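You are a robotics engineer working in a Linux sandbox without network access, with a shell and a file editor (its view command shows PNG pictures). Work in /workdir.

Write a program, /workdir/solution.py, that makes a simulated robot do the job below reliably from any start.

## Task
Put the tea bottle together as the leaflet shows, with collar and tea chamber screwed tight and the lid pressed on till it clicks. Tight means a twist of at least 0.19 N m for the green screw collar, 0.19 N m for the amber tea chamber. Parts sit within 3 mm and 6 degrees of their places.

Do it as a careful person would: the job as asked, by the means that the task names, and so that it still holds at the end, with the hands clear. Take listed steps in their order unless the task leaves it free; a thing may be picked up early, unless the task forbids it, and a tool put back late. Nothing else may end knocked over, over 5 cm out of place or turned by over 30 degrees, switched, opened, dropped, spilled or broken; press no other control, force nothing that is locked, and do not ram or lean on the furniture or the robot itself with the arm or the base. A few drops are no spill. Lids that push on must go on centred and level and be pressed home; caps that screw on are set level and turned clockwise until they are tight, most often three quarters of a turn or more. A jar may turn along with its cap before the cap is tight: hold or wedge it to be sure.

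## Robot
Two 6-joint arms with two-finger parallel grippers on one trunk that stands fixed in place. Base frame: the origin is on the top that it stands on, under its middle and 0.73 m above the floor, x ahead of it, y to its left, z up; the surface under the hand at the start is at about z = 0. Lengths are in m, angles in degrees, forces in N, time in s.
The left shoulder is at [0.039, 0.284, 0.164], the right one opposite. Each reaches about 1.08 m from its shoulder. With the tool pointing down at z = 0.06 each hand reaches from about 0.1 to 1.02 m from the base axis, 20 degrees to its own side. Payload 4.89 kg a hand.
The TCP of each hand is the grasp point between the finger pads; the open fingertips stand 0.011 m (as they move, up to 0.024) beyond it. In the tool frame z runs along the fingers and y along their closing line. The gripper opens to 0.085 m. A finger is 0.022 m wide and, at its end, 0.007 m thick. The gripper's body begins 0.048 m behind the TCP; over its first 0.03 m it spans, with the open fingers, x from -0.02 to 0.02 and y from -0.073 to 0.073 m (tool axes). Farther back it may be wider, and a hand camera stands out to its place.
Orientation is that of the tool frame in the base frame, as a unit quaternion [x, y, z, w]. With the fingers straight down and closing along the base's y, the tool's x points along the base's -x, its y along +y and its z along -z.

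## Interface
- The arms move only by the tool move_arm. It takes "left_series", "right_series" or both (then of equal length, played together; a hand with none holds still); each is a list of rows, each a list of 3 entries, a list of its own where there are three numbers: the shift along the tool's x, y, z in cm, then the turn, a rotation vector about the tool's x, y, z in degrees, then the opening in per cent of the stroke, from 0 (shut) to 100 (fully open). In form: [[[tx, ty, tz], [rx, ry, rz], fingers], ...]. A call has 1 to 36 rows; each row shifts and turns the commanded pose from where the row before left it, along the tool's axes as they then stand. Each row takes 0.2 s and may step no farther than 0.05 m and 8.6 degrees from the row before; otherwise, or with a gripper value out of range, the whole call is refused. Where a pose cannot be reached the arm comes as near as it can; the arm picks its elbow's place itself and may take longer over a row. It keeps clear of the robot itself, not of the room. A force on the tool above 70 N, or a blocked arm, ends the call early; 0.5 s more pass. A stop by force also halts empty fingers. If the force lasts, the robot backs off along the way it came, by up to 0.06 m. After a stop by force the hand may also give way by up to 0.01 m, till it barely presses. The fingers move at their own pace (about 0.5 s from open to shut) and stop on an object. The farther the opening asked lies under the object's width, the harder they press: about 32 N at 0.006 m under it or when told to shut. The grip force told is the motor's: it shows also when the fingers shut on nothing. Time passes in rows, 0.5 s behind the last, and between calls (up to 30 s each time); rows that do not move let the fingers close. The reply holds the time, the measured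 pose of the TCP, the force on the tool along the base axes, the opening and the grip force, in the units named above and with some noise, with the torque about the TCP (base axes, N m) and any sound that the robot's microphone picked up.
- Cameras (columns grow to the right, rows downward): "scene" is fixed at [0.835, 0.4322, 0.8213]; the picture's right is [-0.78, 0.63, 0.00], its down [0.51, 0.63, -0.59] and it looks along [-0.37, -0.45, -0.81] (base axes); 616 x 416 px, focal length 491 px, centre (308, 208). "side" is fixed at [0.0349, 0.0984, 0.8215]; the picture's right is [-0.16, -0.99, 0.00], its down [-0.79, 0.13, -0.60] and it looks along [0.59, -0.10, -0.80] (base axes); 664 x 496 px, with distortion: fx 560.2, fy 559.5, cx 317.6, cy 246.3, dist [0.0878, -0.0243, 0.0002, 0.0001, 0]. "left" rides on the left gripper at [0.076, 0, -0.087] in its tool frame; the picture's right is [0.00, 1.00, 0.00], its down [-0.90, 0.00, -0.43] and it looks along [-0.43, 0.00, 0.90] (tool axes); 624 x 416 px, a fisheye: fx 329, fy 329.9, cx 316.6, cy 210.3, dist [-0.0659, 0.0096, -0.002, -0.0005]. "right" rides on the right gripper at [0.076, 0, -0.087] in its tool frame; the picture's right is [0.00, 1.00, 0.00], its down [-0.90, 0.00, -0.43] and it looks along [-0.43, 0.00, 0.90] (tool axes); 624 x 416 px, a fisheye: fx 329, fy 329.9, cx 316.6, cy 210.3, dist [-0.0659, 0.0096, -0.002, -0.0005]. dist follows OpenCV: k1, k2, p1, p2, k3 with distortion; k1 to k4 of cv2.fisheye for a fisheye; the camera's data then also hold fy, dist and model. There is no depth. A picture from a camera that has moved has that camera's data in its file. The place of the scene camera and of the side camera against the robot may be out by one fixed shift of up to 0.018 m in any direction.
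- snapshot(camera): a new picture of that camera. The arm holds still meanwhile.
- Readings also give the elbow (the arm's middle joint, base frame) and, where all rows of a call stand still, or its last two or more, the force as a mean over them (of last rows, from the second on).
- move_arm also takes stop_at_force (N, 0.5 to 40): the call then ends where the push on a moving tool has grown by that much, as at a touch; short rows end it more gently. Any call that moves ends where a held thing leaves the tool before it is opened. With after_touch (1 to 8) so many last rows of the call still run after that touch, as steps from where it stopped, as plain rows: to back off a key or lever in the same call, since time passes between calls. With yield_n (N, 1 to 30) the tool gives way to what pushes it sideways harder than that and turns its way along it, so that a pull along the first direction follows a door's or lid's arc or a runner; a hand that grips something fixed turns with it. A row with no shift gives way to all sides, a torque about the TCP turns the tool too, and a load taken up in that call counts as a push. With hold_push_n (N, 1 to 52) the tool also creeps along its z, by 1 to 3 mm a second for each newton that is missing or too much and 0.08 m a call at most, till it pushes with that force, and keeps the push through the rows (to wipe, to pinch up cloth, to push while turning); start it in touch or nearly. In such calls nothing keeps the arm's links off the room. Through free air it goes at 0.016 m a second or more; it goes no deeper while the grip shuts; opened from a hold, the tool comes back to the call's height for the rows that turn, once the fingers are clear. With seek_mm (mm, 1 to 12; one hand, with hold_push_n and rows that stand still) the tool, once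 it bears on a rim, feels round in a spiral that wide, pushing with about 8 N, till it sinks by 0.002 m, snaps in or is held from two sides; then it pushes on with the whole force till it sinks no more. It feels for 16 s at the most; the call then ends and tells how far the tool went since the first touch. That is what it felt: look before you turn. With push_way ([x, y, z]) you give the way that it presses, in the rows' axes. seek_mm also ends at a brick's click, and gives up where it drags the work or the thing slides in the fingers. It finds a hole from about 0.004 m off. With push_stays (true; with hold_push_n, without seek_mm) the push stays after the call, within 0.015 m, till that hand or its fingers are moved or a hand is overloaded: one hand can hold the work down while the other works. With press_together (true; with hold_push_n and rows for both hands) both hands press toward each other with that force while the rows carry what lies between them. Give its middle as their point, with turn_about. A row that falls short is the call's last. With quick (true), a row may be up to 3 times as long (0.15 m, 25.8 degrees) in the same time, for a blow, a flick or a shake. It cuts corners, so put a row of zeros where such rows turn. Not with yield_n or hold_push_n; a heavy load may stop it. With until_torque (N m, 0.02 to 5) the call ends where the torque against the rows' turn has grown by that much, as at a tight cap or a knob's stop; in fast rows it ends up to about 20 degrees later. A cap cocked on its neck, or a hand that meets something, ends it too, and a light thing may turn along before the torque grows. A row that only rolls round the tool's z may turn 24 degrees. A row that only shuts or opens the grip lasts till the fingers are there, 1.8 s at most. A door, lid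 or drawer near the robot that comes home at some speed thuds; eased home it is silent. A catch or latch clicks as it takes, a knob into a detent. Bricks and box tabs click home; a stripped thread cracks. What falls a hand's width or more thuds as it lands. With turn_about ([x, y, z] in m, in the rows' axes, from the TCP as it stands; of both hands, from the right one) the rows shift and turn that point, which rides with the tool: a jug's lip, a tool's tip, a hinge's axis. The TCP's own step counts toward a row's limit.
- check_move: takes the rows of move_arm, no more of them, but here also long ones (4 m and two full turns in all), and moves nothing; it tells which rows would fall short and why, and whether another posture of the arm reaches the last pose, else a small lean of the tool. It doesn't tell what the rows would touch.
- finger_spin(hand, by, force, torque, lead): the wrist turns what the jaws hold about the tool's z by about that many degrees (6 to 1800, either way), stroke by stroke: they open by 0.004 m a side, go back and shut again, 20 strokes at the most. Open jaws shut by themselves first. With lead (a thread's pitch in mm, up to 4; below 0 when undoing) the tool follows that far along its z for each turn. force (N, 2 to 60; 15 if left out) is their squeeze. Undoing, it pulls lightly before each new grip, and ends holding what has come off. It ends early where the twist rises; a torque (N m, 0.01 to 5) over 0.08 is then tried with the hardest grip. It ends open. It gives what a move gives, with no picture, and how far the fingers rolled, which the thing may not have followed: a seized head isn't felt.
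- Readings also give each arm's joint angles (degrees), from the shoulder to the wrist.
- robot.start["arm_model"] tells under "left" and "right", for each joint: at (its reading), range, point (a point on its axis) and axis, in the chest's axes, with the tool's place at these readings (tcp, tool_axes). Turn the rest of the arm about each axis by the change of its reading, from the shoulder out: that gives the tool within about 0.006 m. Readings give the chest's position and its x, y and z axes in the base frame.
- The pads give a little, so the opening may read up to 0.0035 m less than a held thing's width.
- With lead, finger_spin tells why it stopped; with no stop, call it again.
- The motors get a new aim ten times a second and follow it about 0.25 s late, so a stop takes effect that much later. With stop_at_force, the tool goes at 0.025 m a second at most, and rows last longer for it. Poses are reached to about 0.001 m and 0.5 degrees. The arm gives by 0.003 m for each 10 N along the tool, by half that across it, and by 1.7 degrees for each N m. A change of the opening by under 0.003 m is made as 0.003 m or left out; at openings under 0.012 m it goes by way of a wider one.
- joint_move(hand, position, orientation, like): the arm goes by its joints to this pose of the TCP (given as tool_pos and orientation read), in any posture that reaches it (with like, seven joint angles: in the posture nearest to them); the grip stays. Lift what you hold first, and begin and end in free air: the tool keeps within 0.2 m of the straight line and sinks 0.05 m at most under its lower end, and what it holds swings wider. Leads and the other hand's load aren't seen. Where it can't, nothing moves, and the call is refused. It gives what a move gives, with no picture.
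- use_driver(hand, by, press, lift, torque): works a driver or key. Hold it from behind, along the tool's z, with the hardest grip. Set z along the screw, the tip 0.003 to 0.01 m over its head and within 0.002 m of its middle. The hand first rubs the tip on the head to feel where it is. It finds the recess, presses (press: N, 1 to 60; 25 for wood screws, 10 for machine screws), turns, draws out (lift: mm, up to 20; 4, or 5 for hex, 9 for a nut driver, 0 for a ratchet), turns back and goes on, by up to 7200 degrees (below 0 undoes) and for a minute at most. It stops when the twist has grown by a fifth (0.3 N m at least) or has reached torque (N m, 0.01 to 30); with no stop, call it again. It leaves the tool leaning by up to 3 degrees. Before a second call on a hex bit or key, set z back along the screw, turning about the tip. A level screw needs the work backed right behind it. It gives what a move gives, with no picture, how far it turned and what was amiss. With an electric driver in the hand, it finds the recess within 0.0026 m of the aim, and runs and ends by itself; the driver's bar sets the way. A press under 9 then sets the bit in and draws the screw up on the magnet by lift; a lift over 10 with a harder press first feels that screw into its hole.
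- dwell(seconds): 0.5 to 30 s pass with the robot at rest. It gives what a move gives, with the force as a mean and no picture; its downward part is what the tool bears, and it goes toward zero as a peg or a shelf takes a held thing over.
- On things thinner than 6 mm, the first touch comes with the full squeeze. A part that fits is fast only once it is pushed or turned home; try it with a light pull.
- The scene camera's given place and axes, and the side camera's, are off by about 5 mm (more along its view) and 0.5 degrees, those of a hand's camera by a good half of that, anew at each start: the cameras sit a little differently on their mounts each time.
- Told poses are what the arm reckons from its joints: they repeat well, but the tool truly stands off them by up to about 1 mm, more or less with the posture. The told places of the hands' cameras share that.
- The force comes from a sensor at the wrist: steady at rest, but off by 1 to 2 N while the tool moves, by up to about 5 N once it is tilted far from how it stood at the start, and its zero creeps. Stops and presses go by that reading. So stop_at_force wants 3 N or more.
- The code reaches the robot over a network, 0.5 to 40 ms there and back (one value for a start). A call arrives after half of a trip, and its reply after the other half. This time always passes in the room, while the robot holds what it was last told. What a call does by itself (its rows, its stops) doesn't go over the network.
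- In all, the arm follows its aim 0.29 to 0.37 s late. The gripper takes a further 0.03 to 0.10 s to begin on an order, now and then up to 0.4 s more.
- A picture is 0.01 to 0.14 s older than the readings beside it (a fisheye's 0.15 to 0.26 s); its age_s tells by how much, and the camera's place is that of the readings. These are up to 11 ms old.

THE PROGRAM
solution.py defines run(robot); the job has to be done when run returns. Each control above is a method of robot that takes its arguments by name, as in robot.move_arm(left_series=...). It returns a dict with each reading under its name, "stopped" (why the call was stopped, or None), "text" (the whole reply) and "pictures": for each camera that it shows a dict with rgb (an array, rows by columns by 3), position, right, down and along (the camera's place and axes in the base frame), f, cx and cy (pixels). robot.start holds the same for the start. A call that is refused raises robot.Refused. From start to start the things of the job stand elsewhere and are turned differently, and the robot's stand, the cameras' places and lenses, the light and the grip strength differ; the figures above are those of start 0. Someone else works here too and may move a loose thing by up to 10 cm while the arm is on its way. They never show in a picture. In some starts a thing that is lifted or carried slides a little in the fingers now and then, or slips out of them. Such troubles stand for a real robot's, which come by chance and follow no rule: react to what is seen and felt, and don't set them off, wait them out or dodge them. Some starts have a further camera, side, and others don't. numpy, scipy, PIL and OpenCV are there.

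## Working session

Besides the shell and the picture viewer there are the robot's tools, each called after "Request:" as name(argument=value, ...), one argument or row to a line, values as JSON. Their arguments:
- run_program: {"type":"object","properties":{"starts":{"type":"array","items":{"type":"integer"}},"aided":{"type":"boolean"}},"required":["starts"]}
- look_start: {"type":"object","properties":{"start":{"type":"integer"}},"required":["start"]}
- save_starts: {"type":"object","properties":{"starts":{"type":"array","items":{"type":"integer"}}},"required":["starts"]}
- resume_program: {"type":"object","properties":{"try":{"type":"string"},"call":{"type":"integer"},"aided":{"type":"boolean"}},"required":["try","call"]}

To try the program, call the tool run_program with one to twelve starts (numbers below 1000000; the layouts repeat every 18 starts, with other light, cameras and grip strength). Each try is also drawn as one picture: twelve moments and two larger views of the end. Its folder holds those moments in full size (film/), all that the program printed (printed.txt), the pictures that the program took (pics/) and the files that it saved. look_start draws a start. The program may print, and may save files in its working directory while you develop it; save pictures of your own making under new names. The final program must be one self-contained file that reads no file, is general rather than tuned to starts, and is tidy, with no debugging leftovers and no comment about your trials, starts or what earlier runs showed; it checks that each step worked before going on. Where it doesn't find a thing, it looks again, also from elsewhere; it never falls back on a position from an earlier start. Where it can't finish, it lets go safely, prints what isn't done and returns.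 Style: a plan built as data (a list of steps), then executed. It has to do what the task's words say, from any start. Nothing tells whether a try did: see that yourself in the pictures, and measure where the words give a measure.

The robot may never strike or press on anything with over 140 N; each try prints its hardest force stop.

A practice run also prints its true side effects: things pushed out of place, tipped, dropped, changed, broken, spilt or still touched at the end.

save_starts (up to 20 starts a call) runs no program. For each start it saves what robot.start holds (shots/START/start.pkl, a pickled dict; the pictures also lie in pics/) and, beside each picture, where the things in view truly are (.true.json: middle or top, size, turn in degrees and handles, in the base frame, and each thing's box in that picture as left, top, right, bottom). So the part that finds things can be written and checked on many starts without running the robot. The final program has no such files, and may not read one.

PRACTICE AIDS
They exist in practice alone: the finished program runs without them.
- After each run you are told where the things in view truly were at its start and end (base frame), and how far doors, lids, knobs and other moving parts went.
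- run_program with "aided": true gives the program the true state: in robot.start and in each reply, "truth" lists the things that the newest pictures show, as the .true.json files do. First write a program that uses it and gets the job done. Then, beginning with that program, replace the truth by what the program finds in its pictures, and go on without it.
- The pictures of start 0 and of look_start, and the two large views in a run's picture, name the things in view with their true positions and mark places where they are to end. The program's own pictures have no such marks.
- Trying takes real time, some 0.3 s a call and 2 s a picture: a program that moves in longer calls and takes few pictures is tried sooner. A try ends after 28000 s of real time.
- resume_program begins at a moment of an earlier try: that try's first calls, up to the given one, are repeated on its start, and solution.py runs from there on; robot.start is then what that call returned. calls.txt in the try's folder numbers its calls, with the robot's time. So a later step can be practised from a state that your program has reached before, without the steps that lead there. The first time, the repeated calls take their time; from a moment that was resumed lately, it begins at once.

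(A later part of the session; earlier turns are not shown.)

Request:
resume_program(
  try="038_start403",
  call=596,
  aided=true,
)

```text
start 403: the program ran to its end; ended at 1554 s after 462 calls; force stops 0; side effects: none; picture: runs/039_start403/film.png
truly, at the start (base frame, m): tea bottle body middle [0.184, 0.04, 0.063], turned -54.0 degrees; teal grip sleeve middle [0.238, 0.235, 0.034], turned -94.0 degrees; steel strainer basket middle [0.233, 0.159, 0.038], turned -94.0 degrees; orange seal ring middle [0.133, 0.166, 0.021], turned -94.0 degrees; steel sieve disc middle [0.143, -0.234, 0.022], turned -91.0 degrees; green screw collar middle [0.145, -0.158, 0.028], turned -91.0 degrees; amber tea chamber middle [0.245, -0.16, 0.037], turned -91.0 degrees; tea bottle lid middle [0.243, -0.236, 0.015], turned -91.0 degrees; tea bottle leaflet middle [0.478, -0.06, 0.133], turned -105.0 degrees
truly, at the end (base frame, m): tea bottle body middle [0.18, 0.042, 0.063], turned -70.0 degrees; teal grip sleeve middle [0.18, 0.042, 0.038], turned -148.0 degrees; steel strainer basket middle [0.18, 0.041, 0.107], turned -130.0 degrees; orange seal ring middle [0.18, 0.041, 0.129], turned -111.0 degrees; steel sieve disc middle [0.18, 0.042, 0.156], turned -64.0 degrees; green screw collar middle [0.18, 0.042, 0.134], turned -106.0 degrees; amber tea chamber middle [0.18, 0.042, 0.171], turned -64.0 degrees; tea bottle lid middle [0.243, -0.236, 0.015], turned -91.0 degrees; tea bottle leaflet middle [0.478, -0.06, 0.133], turned -105.0 degrees; yellow t-shirt middle [0.383, 0.535, 0.011], its own corners (two of the hem, then the upper outer ends) [[0.493, 0.563, 0.013], [0.492, 0.487, 0.008], [0.413, 0.469, 0.009], [0.413, 0.598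, 0.011]], the middle of its top edge [0.495, 0.54, 0.009], 28% lying open
the bottle is put together
```

```bash
cd /workdir; wc -l src/*.py; cat src/x11.py
```

```text
    38 src/a_head.py
   358 src/b_see.py
   282 src/b_see_old.py
   162 src/c_hand.py
   886 src/d_job.py
   110 src/x1.py
    38 src/x10.py
    22 src/x11.py
    29 src/x2.py
    34 src/x3.py
    32 src/x4.py
    38 src/x5.py
    49 src/x6.py
    23 src/x7.py
    23 src/x8.py
    30 src/x9.py
   120 src/z_hook.py
  2274 total

PUSH_OVER, PUSH_RISE = 0.0, 0.004
def clamp_test(self, part):
    global PUSH_OVER, PUSH_RISE
    rng = np.random.default_rng(1)
    for k in range(8):
        PUSH_OVER, PUSH_RISE = ((0.0, 0.004), (0.001, 0.004), (0.001, 0.006), (0.001, 0.002))[k % 4]; log('RESULT |', PUSH_OVER, PUSH_RISE)
        with suppress(Trouble): self.straighten(part)
        hand = self.hand; lean = rng.uniform(0, 360); hand = self.use(self.nearest_hand(self.axis - 0.15 * unit(lean))); self.knob_offset()
        neutral, outward = hand.neutral(self.axis), np.append(unit(lean), 0.0)
        side = 1 if abs(wrap(lean + 90.0 - neutral)) < 90 else -1
        heading, bank = neutral + wrap(lean + 90.0 * side - neutral), 20.0 * side
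        width = (KNOB.radius + CHAMBER.radius + 0.0012) / np.cos(np.radians(bank))
        pad, axes = np.array([0.0, side * width / 2, tip_length(width) - 0.0035]), tool_axes(heading, 0.0, bank)
        goal = np.append(self.axis, KNOB.seat / 1000 + KNOB.height) + KNOB.radius * outward - axes @ pad
        above = goal - 0.06 * axes[:, 2]; entry = above + (axes - tool_axes(heading)) @ pad + 0.02 * UP
        hand.opening = width + 0.01; self.travel(entry, heading); hand.move(above, bank=bank)
        if not hand.feel(goal - hand.pos, 3.0):
            hand.grip(width - 0.0045); hand.grip(width + 0.01)
        hand.move(above, bank=bank, pace=0.015); hand.move(entry); log('RESULT tipped')
Job.clamp_test = clamp_test
PLAN.insert(12, Step("clamp test", "clamp_test", DISC))
```

```bash
cd /workdir; grep -h 'RESULT\|PRINT\|Error\|knob_off' runs/039*/log.txt | cut -c1-200 | head -120
```

```text
RESULT | 0.0 0.004
     > knob_offset  3.1 true 8
     > knob_offset  3.0 true 8
     > knob_offset  3.0 true 8
     > knob_offset  3.0 true 8
     > knob_offset  3.1 true 8
     > knob_offset  2.9 true 8
     > knob_offset  3.0 true 8
RESULT tipped
RESULT | 0.001 0.004
     > knob_offset  3.1 true 8
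     > knob_offset  3.0 true 8
     > knob_offset  3.0 true 8
     > knob_offset  3.2 true 9
     > knob_offset  3.3 true 9
     > knob_offset  3.1 true 8
     > knob_offset  3.1 true 8
RESULT tipped
RESULT | 0.001 0.006
     > knob_offset  3.0 true 8
     > knob_offset  3.0 true 8
     > knob_offset  0.3 true 2
     > knob_offset  0.3 true 2
RESULT tipped
RESULT | 0.001 0.002
     > knob_offset  1.0 true 4
     > knob_offset  1.3 true 4
RESULT tipped
RESULT | 0.0 0.004
     > knob_offset  3.2 true 8
     > knob_offset  2.8 true 7
     > knob_offset  2.7 true 7
     > knob_offset  2.7 true 7
     > knob_offset  2.7 true 7
     > knob_offset  2.6 true 7
     > knob_offset  2.4 true 7
RESULT tipped
RESULT | 0.001 0.004
     > knob_offset  3.0 true 8
     > knob_offset  3.0 true 8
     > knob_offset  1.1 true 4
     > knob_offset  1.1 true 4
RESULT tipped
RESULT | 0.001 0.006
     > knob_offset  0.4 true 2
     > knob_offset  0.5 true 2
RESULT tipped
RESULT | 0.001 0.002
     > knob_offset  1.7 true 5
     > knob_offset  1.0 true 4
     > knob_offset  1.2 true 4
     > knob_offset  0.8 true 3
     > knob_offset  0.9 true 3
RESULT tipped
PRINT the bottle is put together
```

```bash
cd /workdir; cat src/a_head.py src/c_hand.py
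```

```text
from contextlib import suppress
from dataclasses import dataclass, field, replace
from functools import cache
from itertools import product

import cv2
import numpy as np
from scipy.spatial import ConvexHull
from scipy.spatial.transform import Rotation

STROKE = 0.085
UP = np.array([0.0, 0.0, 1.0])
LEVEL, ANYWAY = np.eye(3)[:2], np.eye(3)
REACHES = np.array([12, 8, 5, 3, 2, 1.5, 1.5])      # pixels searched for an edge in the rounds of a fit


class Trouble(Exception):
    """A step went wrong in a way that another attempt may put right."""


def wrap(degrees):
    return (degrees + 180.0) % 360.0 - 180.0


def unit(degrees):
    return np.array([np.cos(np.radians(degrees)), np.sin(np.radians(degrees))])


def tool_axes(heading, pitch=0.0, bank=0.0):
    """Fingers down and the camera standing out toward a heading; pitch swings the camera up, bank the +y finger."""
    x = np.append(unit(heading), 0.0)
    swing = Rotation.from_euler("YX", [pitch, -bank], degrees=True).as_matrix()
    return np.column_stack([x, np.cross(-UP, x), -UP]) @ swing


def tip_length(opening):
    """How far the fingertips stand beyond the TCP at an opening."""
    return np.sqrt(0.0571 ** 2 - (opening / 2 - 0.005) ** 2) - 0.0321


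# ---------------------------------------------------------------- moving

@cache
def hand_points(opening):
    """Points over the fingers, their links, the gripper's body, its camera and the wrist, in the tool's frame."""
    tip, half = tip_length(opening), opening / 2
    boxes = (((-0.011, 0.011), (half, half + 0.008), (tip - 0.02, tip)),
             ((-0.014, 0.014), (half, half + 0.022), (-0.02, tip - 0.028)),
             ((-0.02, 0.02), (0.0, 0.073), (-0.078, -0.02)),
             ((-0.06, 0.098), (0.0, 0.035), (-0.125, -0.077)),
             ((-0.04, 0.04), (0.0, 0.04), (-0.28, -0.125)))
    grids = [np.meshgrid(*(np.linspace(low, high, 2 + int((high - low) / 0.014)) for low, high in box)) for box in boxes]
    points = np.vstack([np.stack(grid, -1).reshape(-1, 3) for grid in grids])
    return np.vstack([points, points * [1, -1, 1]])


class Hand:
    """One arm with its gripper and camera."""

    def __init__(self, robot, side):
        self.robot, self.side = robot, side
        self.sign = 1 if side == "left" else -1
        model = robot.start["arm_model"][side]
        self.base = np.array(model["point"][0][:2]) + robot.start["chest position"][:2]
        self.wrist_offset = abs(np.subtract(model["tcp"], model["point"][0]) @ model["axis"][1])
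        self.roll_sign = np.sign(model["axis"][-1][2])
        self.opening = STROKE
        self.mount = np.zeros(6)
        self.read(robot.start)

    def read(self, reply):
        def get(name):
            return reply[f"{self.side}_{name}"]

        self.pos = np.array(get("tool_pos"))
        self.rot = Rotation.from_quat(get("orientation")).as_matrix()
        self.force, self.twist = np.array(get("contact_force")), get("torque")[2]
        self.width, self.squeeze = get("grip_width"), get("grasp_force")
        self.stopped, self.text = reply["stopped"], reply["text"]
        self.dropped = "left the tool" in (self.stopped or "")
        rough = self.neutral(self.pos) + self.roll_sign * get("joint angles")[-1]
        self.heading = rough + wrap(np.degrees(np.arctan2(self.rot[1, 1], self.rot[0, 1])) + 90.0 - rough)
        self.pitch = np.degrees(np.arctan2(self.rot[2, 0], -self.rot[2, 2]))
        self.bank = np.degrees(np.arcsin(self.rot[2, 1]))

    def neutral(self, place):
        """The heading that has the wrist's roll in the middle of its range at a place."""
        dx, dy = place[:2] - self.base
        aside = np.arcsin(min(1.0, self.wrist_offset / np.hypot(dx, dy)))
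        return 180.0 + np.degrees(np.arctan2(dy, dx) + self.sign * aside)

    def wrist_height(self, place, heading, pitch):
        """How high the wrist's first joint is; it sinks as the fingers point away from the arm."""
        fingers = tool_axes(heading, pitch)[:, 2]
        outward = -fingers[:2] @ unit(self.neutral(place))
        return place[2] - 0.242 * fingers[2] - 0.1 * outward / np.hypot(outward, fingers[2])

    def row(self, shift=(0, 0, 0), turn=(0, 0, 0)):
        return [[100.0 * v for v in shift], [float(v) for v in turn], float(100.0 * self.opening / STROKE)]

    def play(self, rows, **options):
        for first in range(0, len(rows), 36):
            self.read(self.robot.move_arm(**{f"{self.side}_series": rows[first:first + 36]}, **options))
            if self.dropped:
                raise Trouble("a part slipped out of the fingers")
            if "out of reach" in self.text:
                raise Trouble(f"the {self.side} hand doesn't reach")
            if self.stopped:
                break

    def rows_through(self, stations):
        """One row to each station in turn; a station is a place and the tool's angles."""
        rows, pos, rot = [], self.pos, self.rot
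        for place, *angles in stations:
            following = tool_axes(*angles)
            rows.append(self.row(rot.T @ (place - pos), Rotation.from_matrix(rot.T @ following).as_rotvec(degrees=True)))
            pos, rot = place, following
        return rows

    def move(self, place, heading=None, pitch=None, bank=0.0, pace=0.04):
        """A straight, eased move."""
        begin = np.array([*self.pos, self.heading, self.pitch, self.bank])
        end = np.array([*place, self.heading if heading is None else heading, self.pitch if pitch is None else pitch, bank])
        count = max(np.linalg.norm((end - begin)[:3]) / pace, np.linalg.norm((end - begin)[3:]) / 7.5)
        weights = [0.4] + [1.0] * int(np.ceil(count)) + [0.4] if count > 1 else [1.0]
        stations = begin + np.outer(np.cumsum(weights) / sum(weights), end - begin)
        self.play(self.rows_through([(station[:3], *station[3:]) for station in stations]))
        if self.stopped:
            raise Trouble(f"the {self.side} hand was stopped on its way")

    def shift(self, step, pace=0.04):
        self.move(self.pos + step, pace=pace)

    def rise(self, height, pace=0.04):
        self.move([*self.pos[:2], height], pace=pace)

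    def feel(self, step, force, creep=0.0):
        """Go slowly by a step and creep over its last stretch, stopping at a touch; tells whether it touched."""
        length, rows = max(np.linalg.norm(step), 1e-6), []
        for stretch, pace in ((length - creep, 0.005), (min(length, creep), 0.001)):
            count = int(np.ceil(stretch / pace))
            rows += [self.row(self.rot.T @ step * stretch / length / count) for _ in range(count)]
        self.play(rows, stop_at_force=force)
        return bool(self.stopped)

    def sink(self, height, force, creep=0.0):
        return self.feel(UP * (height - self.pos[2]), force, creep)

    def settle(self, xy, tolerance=0.0003):
        """Bring the TCP exactly over a place. The joints stick on tiny moves, so each try takes a run-up."""
        for _ in range(6):
            miss = np.append(xy - self.pos[:2], 0.0)
            if np.linalg.norm(miss) < tolerance:
                return
            run_up = np.append(0.002 * unit(self.neutral(self.pos) + 90), 0.004)
            self.play([self.row(self.rot.T @ run_up), self.row(), self.row(self.rot.T @ (0.7 * miss - run_up))])

    def reaches(self, stations):
        """Whether the hand can go through each (place, heading, pitch) in turn."""
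        place, heading, pitch = stations[0]
        begin, end = np.array([*self.pos, self.heading, self.pitch]), np.array([*place, heading, pitch])
        between = [(station[:3], *station[3:]) for station in np.linspace(begin, end, 5)[1:-1]]
        rows = self.rows_through(between + list(stations))
        return "short" not in self.robot.check_move(**{f"{self.side}_series": rows})["text"]

    def grip(self, opening):
        self.opening = float(np.clip(opening, 0.0, STROKE))
        self.play([self.row()] * 3)

    def holds(self, width):
        return self.squeeze > 5.0 and abs(self.width - width) < 0.003

    def mean_squeeze(self):
        readings = [self.squeeze]
        for _ in range(2):
            self.read(self.robot.dwell(seconds=0.5))
            readings.append(self.squeeze)
        return np.mean(readings)

    def carried(self, pose):
        """A pose in the tool's frame."""
        return Pose((pose.middle - self.pos) @ self.rot, pose.axis @ self.rot)

    def seen_at(self, held):
        """A carried pose in the base frame."""
        return Pose(self.pos + self.rot @ held.middle, self.rot @ held.axis)

    def roll(self, degrees, step=20.0, **options):
        """Turn about the tool's z; more than zero is clockwise from above."""
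        count = max(1, int(np.ceil(abs(degrees) / step)))
        self.play([self.row(turn=(0, 0, degrees / count))] * count, **options)

    def push(self, newtons, rows=8, **options):
        self.play([self.row()] * rows, hold_push_n=newtons, **options)

    def look(self):
        """A picture, taken once the arm has come to rest."""
        self.read(self.robot.dwell(seconds=0.5))
        picture = self.robot.snapshot(camera=self.side)["pictures"][self.side]
        return View(picture, self.pos, self.rot, self.width, self.mount)
```

```bash
cd /workdir; sed -n 1,450p src/d_job.py
```

```text
# ---------------------------------------------------------------- the job

@dataclass(frozen=True)
class Grip:
    """How a standing part is taken."""
    tips: float             # height of the fingertips over the part's foot
    clear: float            # opening on the way in and out
    asked: float            # opening asked for the hold
    width: float            # opening that the part leaves
    aside: float = 0.0      # distance from the part's axis, along the closing line


GRIPS = {
    SLEEVE: Grip(0.041, 0.018, 0.0, 0.005, 0.026),      # soft, so it is pinched by its wall
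    BASKET: Grip(0.054, 0.050, 0.026, 0.0335),
    RING: Grip(-0.0058, 0.048, 0.0426, 0.0413),         # on its post: from outside, barely touching
    COLLAR: Grip(0.010, 0.064, 0.043, 0.051),
    DISC: Grip(0.017, 0.030, 0.0, 0.0116),
    CHAMBER: Grip(0.031, 0.064, 0.044, 0.052),
    LID: Grip(0.005, 0.066, 0.046, 0.054),
}
FLAT_RING = Grip(0.0003, 0.004, 0.0165, 0.0165)         # off its post: spread from inside
TURNING = {                                             # how a toppled part is taken: tips is where the pads' middle goes
    SLEEVE: Grip(0.027, 0.072, 0.030, 0.030),
    BASKET: Grip(0.031, 0.050, 0.026, 0.0336),
    COLLAR: Grip(0.015, 0.066, 0.043, 0.051),
    DISC: Grip(0.001, 0.052, 0.030, 0.0374),
    CHAMBER: Grip(0.028, 0.066, 0.044, 0.052),
    LID: Grip(0.006, 0.068, 0.046, 0.054),
}
RECEIVERS = {RING: BASKET, DISC: COLLAR, CHAMBER: COLLAR, LID: CHAMBER}
PROUD = {RING: 0.009, COLLAR: 0.008, CHAMBER: 0.008, LID: 0.0015}   # how far over its seat a part rests at first
FLOORS = (0.0, 0.007)                                   # the table and a tray
RIM = 0.015                                             # the top of a tray's rim
POST = 0.0196                                           # the shoulder of the ring's post
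HIGH = 0.33                                             # over everything on the table
SURE = 0.36                                             # the rating from which a part counts as seen
TABLE = np.array([0.36, 0.0])                           # the middle of the table
LOOKOUTS = (((0.29, 0.14), (0.41, 0.14)), ((0.2, 0.22), (0.52, 0.22)), ((0.35, 0.03), (0.38, 0.28)))


@dataclass
class Grasp:
    """A pose of a hand at a part."""
    grip: Grip
    place: np.ndarray
    heading: float
    pitch: float
    cost: float = 0.0
    room: float = 0.0

    def points(self):
        return self.place + hand_points(self.grip.clear) @ tool_axes(self.heading, self.pitch).T


@dataclass
class Load:
    """A part in the fingers, with its pose in the tool's frame."""
    part: Part
    grip: Grip
    pose: Pose

    @property
    def upright(self):
        """The pitch at which the hand holds it upright."""
        return np.degrees(np.arctan2(self.pose.axis[0], -self.pose.axis[2]))


def level(part, floors=FLOORS):
    return [(floor + part.height / 2, UP) for floor in floors]


def toppled(part):
    """The ways in which a part may rest after a fall: (height of its middle, axis)."""
    if part is RING:
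        return level(part, (*FLOORS, POST)) + [(POST, leaning(30, heading)) for heading in range(0, 360, 30)]
    tilts = (0, 30) if part in (SLEEVE, DISC) else (0, 180) if part is BASKET else (0, 30, 150, 180)
    axes = [leaning(tilt, heading) for tilt in tilts for heading in range(0, 360, 60 if tilt % 180 else 360)]
    axes += [leaning(part.lying, heading) for heading in range(0, 180 if part is SLEEVE else 360, 15)]
    return [(np.mean(FLOORS) + part.depth(axis), axis) for axis in axes]


def releases(part, upright):
    """(pitch, cost) of the ways to let go of a part that the hand holds upright at some pitch, so that it comes to rest."""
    righting = np.degrees(np.arctan2(part.tubes[0][1] / 1000, part.height / 2)) / 2
    tilts = [(share * righting, 0.01 * abs(share)) for share in (0.0, 0.5, -0.5, 1.0, -1.0)]
    pitches = [(wrap(upright + tilt), cost) for tilt, cost in tilts + [(part.lying, 0.1), (-part.lying, 0.1)]]
    return [(pitch, cost + steepness(pitch)) for pitch, cost in pitches if -55 <= pitch <= 65]


def steepness(pitch):
    return 4e-6 * (pitch - 8) ** 2


def agreed(views, part, rests, centre, reach):
    """The poses of a standing part that show in one view and are borne out by the others, each on its own."""
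    found = []
    for view in views:
        for candidate in candidates([view], part, rests, centre, reach, 7):
            pose = match([view], part, candidate, coloured=True)
            if pose.score > 0.2:
                matches = [(other, match([other], part, pose, coloured=True)) for other in views]
                second = sorted(seen.score for _, seen in matches)[-2]
                ratings = [other.rating(part, seen) for other, seen in matches if other.trace(part, pose)[3] > 0.6]
                if second > 0.25:
                    found.append(Pose(pose.middle, pose.axis, (second + sum(ratings) / max(len(ratings), 2)) / 2))
    return found


def apart(pose, others):
    """The distance from a pose to the nearest of some others."""
    return min((np.linalg.norm(pose.xy - other.xy) for other in others if other is not pose), default=np.inf)


def leaders(poses, each):
    """The poses from the best down, with only so many at each place."""
    kept = []
    for pose in sorted(poses, key=lambda pose: -pose.score):
        if sum(np.linalg.norm(pose.xy - other.xy) < 0.015 for other in kept) < each:
            kept.append(pose)
    return kept


def sightings(views, part, rests, centre, reach, others):
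    """The poses at which a part, resting in any way beside or on the others, shows in several views at once."""
    def possible(pose):
        bottom = pose.middle[2] - part.depth(pose.axis)
        return -0.004 < bottom < 0.025 and apart(pose, others) > 0.025

    def refined(pose):
        shares = np.array([view.trace(part, pose)[3] for view in views])
        witnesses = [view for view, share in zip(views, shares) if share >= min(0.7, np.sort(shares)[-2])]
        return match(witnesses, part, pose, ANYWAY, pose.frame().T[:2], 8, coloured=True)

    def polished(pose):
        across, along, axis = pose.frame().T
        variants = [(0.01 * step * axis, sign * axis) for step in (-1, 0, 1) for sign in (1, -1)]
        variants += [(0.0, sign * (0.9 * axis + 0.436 * way)) for way in (across, along, -across, -along) for sign in (1, -1)]
        return best(filter(possible, [pose] + [refined(Pose(pose.middle + shift, axis)) for shift, axis in variants]))

    rough = leaders(filter(possible, candidates(views, part, rests, centre, reach, 1000)), 4)[:40]
    found = leaders(filter(possible, map(refined, rough)), 1)[:3]
    return leaders(map(polished, found), 1)


class Job:
    def __init__(self, robot):
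        self.robot = robot
        self.hands = [Hand(robot, "left"), Hand(robot, "right")]
        self.hand = self.hands[0]       # the one at work
        self.homes = {}                 # where each part was found at first
        self.poses = {}                 # where the body and each part not yet fitted were last seen
        self.lost = set()               # parts that have left the fingers and haven't been seen since
        self.placed = set()             # parts seen to sit well on the bottle
        self.driven = set()             # parts felt to be tight or heard to click
        self.fitted = [BODY]
        self.bottle = BODY
        self.load = None                # what the hand at work carries
        self.tried_headings = []

    @property
    def axis(self):
        return self.poses[BODY].xy

    def standing_bottle(self):
        return self.bottle, standing(self.bottle, self.axis, 0.0)

    def is_on_bottle(self, part):
        return np.linalg.norm(self.poses[part].xy - self.axis) < 0.025

    # ------------------------------------------------------------ getting about

    def park(self, hand):
        place = np.array([0.47, 0.29 * hand.sign, HIGH + 0.02])
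        if np.linalg.norm(hand.pos - place) > 0.02:
            hand.rise(max(HIGH, hand.pos[2]))
            hand.move(place, hand.neutral(place), 0.0)

    def nearest_hand(self, xy):
        return min(self.hands, key=lambda hand: np.linalg.norm(hand.base - xy))

    def use(self, hand):
        """Make room for a hand."""
        for other in self.hands:
            if other is not hand:
                self.park(other)
        self.hand = hand
        return hand

    def travel(self, place, heading, pitch=0.0, hang=0.025):
        """Go to a place over the top of the bottle; hang is how far the hand or its load reaches below the TCP."""
        hand = self.hand
        if np.linalg.norm(hand.pos[:2] - place[:2]) > 0.015 or abs(hand.heading - heading) > 10:
            height = max(self.bottle.height + hang + 0.025, hand.pos[2], place[2])
            if height > hand.pos[2] + 0.003:
                hand.rise(height)
            hand.move([*place[:2], height], heading, pitch)
        hand.move(place, heading, pitch)

    def room(self, grasp, part):
        """The least gap between the hand at a part and the things round it."""
        points = grasp.points()
        things = [(other, pose) for other, pose in self.poses.items() if other not in (part, BODY)]
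        if part is not RING:
            things.append((RING, self.homes[RING]))     # its post
        if not self.is_on_bottle(part):
            things.append(self.standing_bottle())
        gap = min(0.015, points[hand_points(grasp.grip.clear)[:, 2] < -0.03, 2].min() - RIM)
        for thing, pose in things:
            low = points[points[:, 2] < pose.middle[2] + thing.depth(-pose.axis) + 0.006]
            half = pose.axis[:2] * thing.height / 2
            for centre in (pose.xy - half / 2, pose.xy + half / 2):
                distances = np.linalg.norm(low[:, :2] - centre, axis=1)
                gap = min(gap, distances.min(initial=1.0) - thing.radius - np.linalg.norm(half) / 2)
        return gap

    def beyond(self, points):
        """How far points lie outside the area of the parts; the leaflet stands somewhere out there."""
        sides = ConvexHull([pose.xy for pose in self.homes.values()]).equations
        return (points[..., :2] @ sides[:, :2].T + sides[:, 2]).max(-1)

    def overhang(self, grasp):
        points = grasp.points()
        return max(0.0, (self.beyond(points) - 0.06 - 0.4 * points[:, 2]).max())

    # ------------------------------------------------------------ finding

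    def survey(self, parts):
        """Find all the parts from high up. They are laid out together, so a find far from the rest counts less."""
        views = []
        for lookouts in LOOKOUTS:
            views += self.overlook(lookouts)
            seen = [(part, pose) for part in parts
                    for pose in agreed(views, part, level(part, self.floors(part)[-1:]), TABLE, 0.4)]
            found = self.poses = {}
            while seen:
                part, pose = max(seen, key=lambda find: find[1].score - np.clip(apart(find[1], found.values()), 0.09, 0.21))
                found[part] = pose
                seen = [(other, there) for other, there in seen if other is not part and apart(there, [pose]) > 0.04]
            together = all(apart(pose, found.values()) < 0.19 for pose in found.values())
            if len(found) == len(parts) and (together or lookouts is LOOKOUTS[-1]):
                self.homes = dict(found)
                return
        raise Trouble("not found: " + ", ".join(part.name for part in parts if part not in self.poses))

    def overlook(self, lookouts):
        views = []
        for hand in self.hands:
            hand.opening = STROKE
            hand.rise(max(HIGH, hand.pos[2]))
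        for hand in self.hands:
            self.use(hand)
            for x, y in lookouts:
                hand.move([x, y * hand.sign, HIGH], 180.0 - 90.0 * hand.sign, 0.0)
                views.append(hand.look())
        return views

    @staticmethod
    def floors(part):
        return {BODY: FLOORS[:1], RING: (*FLOORS, POST)}.get(part, FLOORS)

    def search(self, part, shapes=()):
        """Find a part that isn't where it was: round that place first, then all over the table."""
        forms = [(shape, level(shape, FLOORS[:1])) for shape in shapes] or [(part, toppled(part))]

        def likeliest(views, centre, reach):
            others = self.account_for(views, part)
            return leaders([pose for shape, rests in forms for pose in sightings(views, shape, rests, centre, reach, others)], 1)

        found, enough = [], 0.33 if part in (BODY, BASKET, DISC) else 0.42
        for lookouts in (None, *LOOKOUTS):
            centre, reach = (TABLE, 0.45) if lookouts else (self.poses[part].xy, 0.16)
            for hint in likeliest(self.overlook(lookouts) if lookouts else self.circle(centre, 0.25), centre, reach)[:3]:
                if hint.score > max(0.15, 0.9 * best(found).score):
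                    found += likeliest(self.circle(hint.xy, 0.15), hint.xy, 0.05)
            pose = best(found)
            if pose.score > enough:
                if part in (SLEEVE, RING) and pose.tilt > 90:       # these are the same either way up
                    pose.axis = -pose.axis
                self.poses[part] = standing(BODY, pose.xy, 0.0) if part is BODY else pose
                self.lost.discard(part)
                return
            enough -= 0.012
        raise Trouble(f"the {part.name} is nowhere to be seen")

    def account_for(self, views, sought):
        """Set aside what some views show of the other parts; gives the poses of those that are there."""
        there = []
        for view in views:
            view.screens = [] if sought is BODY else [self.standing_bottle()]
        for part, pose in self.poses.items():
            witnesses = [view for view in views if view.trace(part, pose)[3] > 0.6]
            if witnesses and part not in (sought, BODY, *self.lost):
                seen = match(witnesses, part, pose, widest=8)
                if seen.score > 0.28:
                    there.append(seen)
                    for view in views:
                        view.blank(part, match([view], part, seen, widest=2))
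        return there

    def circle(self, centre, height):
        """Views of a place from three sides, from a height or as much higher as the things round it ask."""
        turns = np.array([-120.0, 0.0, 120.0])
        hand = self.use(self.nearest_hand(centre))
        hand.opening = STROKE
        for share in (0.0, 0.15, 0.3, 0.5, 0.75):
            xy = centre + share * (TABLE - centre)
            near = BODY in self.lost or np.linalg.norm(xy - self.axis) < 0.12
            place = np.append(xy, max(height, near * (self.bottle.height + 0.05), min(HIGH, 0.1 + 2.5 * self.beyond(xy))))
            if hand.reaches([(place, heading, 0.0) for heading in hand.neutral(xy) + turns]):
                break
        views = []
        for heading in hand.neutral(xy) + turns:
            (hand.move if views else self.travel)(place, heading, 0.0)
            views.append(hand.look())
        return views

    def spot(self, views, part, guess):
        """A loose part's pose in the last of some views, or None; its score tells how well the others bear it out."""
        for view in views:
            view.screens = [self.standing_bottle()]
        close = views[-1:]
        for reach in (0.0, 0.12):
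            poses = [match(close, part, pose, ANYWAY)
                     for pose in candidates(close, part, [(guess.middle[2], guess.axis)], guess.xy, reach, 4)]
            pose = best(match(close, part, pose, ANYWAY, pose.frame().T[:2], coloured=reach > 0) for pose in poses)
            if pose.score > (0.5 if part is RING else SURE):
                break
        else:
            return None
        sight = pose.middle - close[0].eye
        places = [pose.middle + sight * (height - pose.middle[2]) / sight[2] for height, _ in level(part, self.floors(part))]
        flat = best(match(views, part, Pose(place)) for place in places)
        free = best(match(views, part, Pose(place, pose.axis), ANYWAY, pose.frame().T[:2]) for place in [pose.middle, *places])
        both = flat if free.tilt < 12 and flat.score > 0.85 * free.score else free
        both.score = min(view.rating(part, both) for view in views)
        return both if both.score > 0.27 else replace(pose, score=0.0)

    def spot_bottle(self, views, shapes):
        """Put the bottle's place right from some views; tells how far it was out, or None if it doesn't show."""
        guess = self.axis
        for reach in (0.0, 0.12):
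            pose = best(match(views, shape, pose) for shape in shapes for pose in [standing(shape, guess, 0.0)]
                        + candidates(views[:1], shape, level(shape, FLOORS[:1]), guess, reach, 3))
            if pose.score > 0.28:
                self.poses[BODY] = Pose(np.append(pose.xy, BODY.height / 2), score=pose.score)
                return np.linalg.norm(pose.xy - guess)
        return None

    def face_bottle(self, shapes, turns):
        """Close views from some sides of the bottle, which has one of some shapes."""
        hand = self.hand
        hand.opening = STROKE
        for _ in range(4):
            views = []
            for heading in hand.neutral(self.axis) + np.array(turns):
                place = [*(self.axis + 0.02 * unit(heading)), max(shape.height for shape in shapes) + 0.045]
                (hand.move if views else self.travel)(place, heading, 0.0)
                views.append(hand.look())
            error = self.spot_bottle(views, shapes)
            if error is None:
                self.search(BODY, shapes)
            elif error < 0.008:
                return views
        raise Trouble("the bottle doesn't show clearly")

    def calibrate(self, side):
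        """Learn how a hand's camera sits on its mount, by looking at the body from several sides."""
        hand = self.use(self.hands[side == "right"])
        self.face_bottle([BODY], [-120.0])
        views = []
        for turn, back, height in ((-120, 0.0, 0.17), (0, 0.06, 0.19), (120, 0.0, 0.17), (60, -0.03, 0.28)):
            heading = hand.neutral(self.axis) + turn
            hand.move([*(self.axis - back * unit(heading)), height], heading)
            views.append(hand.look())

        def body_places():
            return np.array([best(match([view], BODY, pose) for pose in candidates(
                [view], BODY, level(BODY, FLOORS[:1]), self.axis, 0.0, 1)).xy for view in views])

        # a camera that sits off its told place shows the body off by a step that turns with the tool
        terms = np.vstack([np.hstack([np.eye(2), view.tool_rot[:2, :2]]) for view in views])
        place, step = np.linalg.lstsq(terms, body_places().ravel())[0].reshape(2, 2)
        mount = hand.mount - np.append(views[0].axes.T @ views[0].tool_rot[:, :2] @ step, np.zeros(3))
        for view in views:
            view.remount(mount)
        poses = {part: Pose(pose.middle.copy()) for part, pose in self.poses.items()} | {BODY: standing(BODY, place, 0.0)}
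        shown = [(view, part) for view in views for part, pose in poses.items()
                 if part is BODY or view.trace(part, pose)[3] > 0.8 and match([view], part, pose).score > SURE]
        mount = calibrate(shown, poses, mount)
        if np.linalg.norm(body_places() - poses[BODY].xy, axis=1).max() > 0.001:
            raise Trouble(f"the {side} camera's views of the body don't agree")
        hand.mount = mount
        self.poses.update(poses)

    # ------------------------------------------------------------ taking

    def grip_for(self, part):
        pose = self.poses[part]
        return FLAT_RING if part is RING and pose.middle[2] < POST - 0.004 and pose.tilt < 10 else GRIPS[part]

    def grasp_at(self, part, heading, pitch, cost=0.0):
        """The grasp of a part that stands or only leans."""
        pose, grip = self.poses[part], self.grip_for(part)
        axes = tool_axes(heading, pitch)
        tips = pose.middle + pose.axis * (grip.tips - part.height / 2) + axes[:, 1] * grip.aside
        return Grasp(grip, tips - axes[:, 2] * tip_length(grip.width), heading, pitch, cost)

    def choose(self, part, grasps, hands=None):
        """Of some grasps, the one that has room, costs least and is within reach; its hand is then at work."""
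        if not grasps:
            raise Trouble(f"there is no way to take the {part.name}")
        for grasp in grasps:
            grasp.room = self.room(grasp, part)
            grasp.cost += 10 * max(0.003 - grasp.room, 0.0) - grasp.room + 20 * self.overhang(grasp) ** 2
            grasp.cost += sum(0.004 for tried in self.tried_headings if abs(wrap(2 * (grasp.heading - tried))) < 50)
        for hand in hands or sorted(self.hands, key=lambda hand: np.linalg.norm(hand.base - grasps[0].place[:2])):
            self.use(hand)
            turns = [wrap(grasp.heading - hand.neutral(grasp.place)) for grasp in grasps]
            ranked = sorted(((turn, grasp) for turn, grasp in zip(turns, grasps)
                             if abs(turn) < 165 and hand.wrist_height(grasp.place, grasp.heading, grasp.pitch) > 0.125),
                            key=lambda entry: entry[1].cost + 2e-5 * abs(entry[0]))
            for turn, grasp in ranked[:80]:
                heading = hand.neutral(grasp.place) + turn
                if hand.reaches([(grasp.place + height * UP, heading, grasp.pitch) for height in (0.15, 0.05, 0.0)]):
                    return replace(grasp, heading=heading)
        raise Trouble(f"the {part.name} is out of reach")

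    def choose_grasp(self, part):
        pose = self.poses[part]
        if pose.tilt > 3:
            ways = [(pose.lean, -min(pose.tilt, 30.0)), (pose.lean + 180.0, min(pose.tilt, 30.0))]
        else:
            pitches = (0.0, 14.0, 24.0) if part is DISC else (0.0, 10.0)
            ways = [(heading, pitch, 1e-4 * pitch) for heading in range(0, 360, 15) for pitch in pitches]
        return self.choose(part, [self.grasp_at(part, *way) for way in ways])

    def approach(self, part):
        """Come down over a part until two looks agree on where it is; gives the grasp for it."""
        for _ in range(10):
            if part in self.lost:
                self.search(part)
            pose = self.poses[part]
            if self.is_on_bottle(part):
                return self.choose_grasp(part)
            grasp = self.choose_grasp(part) if pose.tilt < 25 or part is RING else None
            if part is not RING and (grasp is None or grasp.room < 0.0):
                self.stand_up(part)
```

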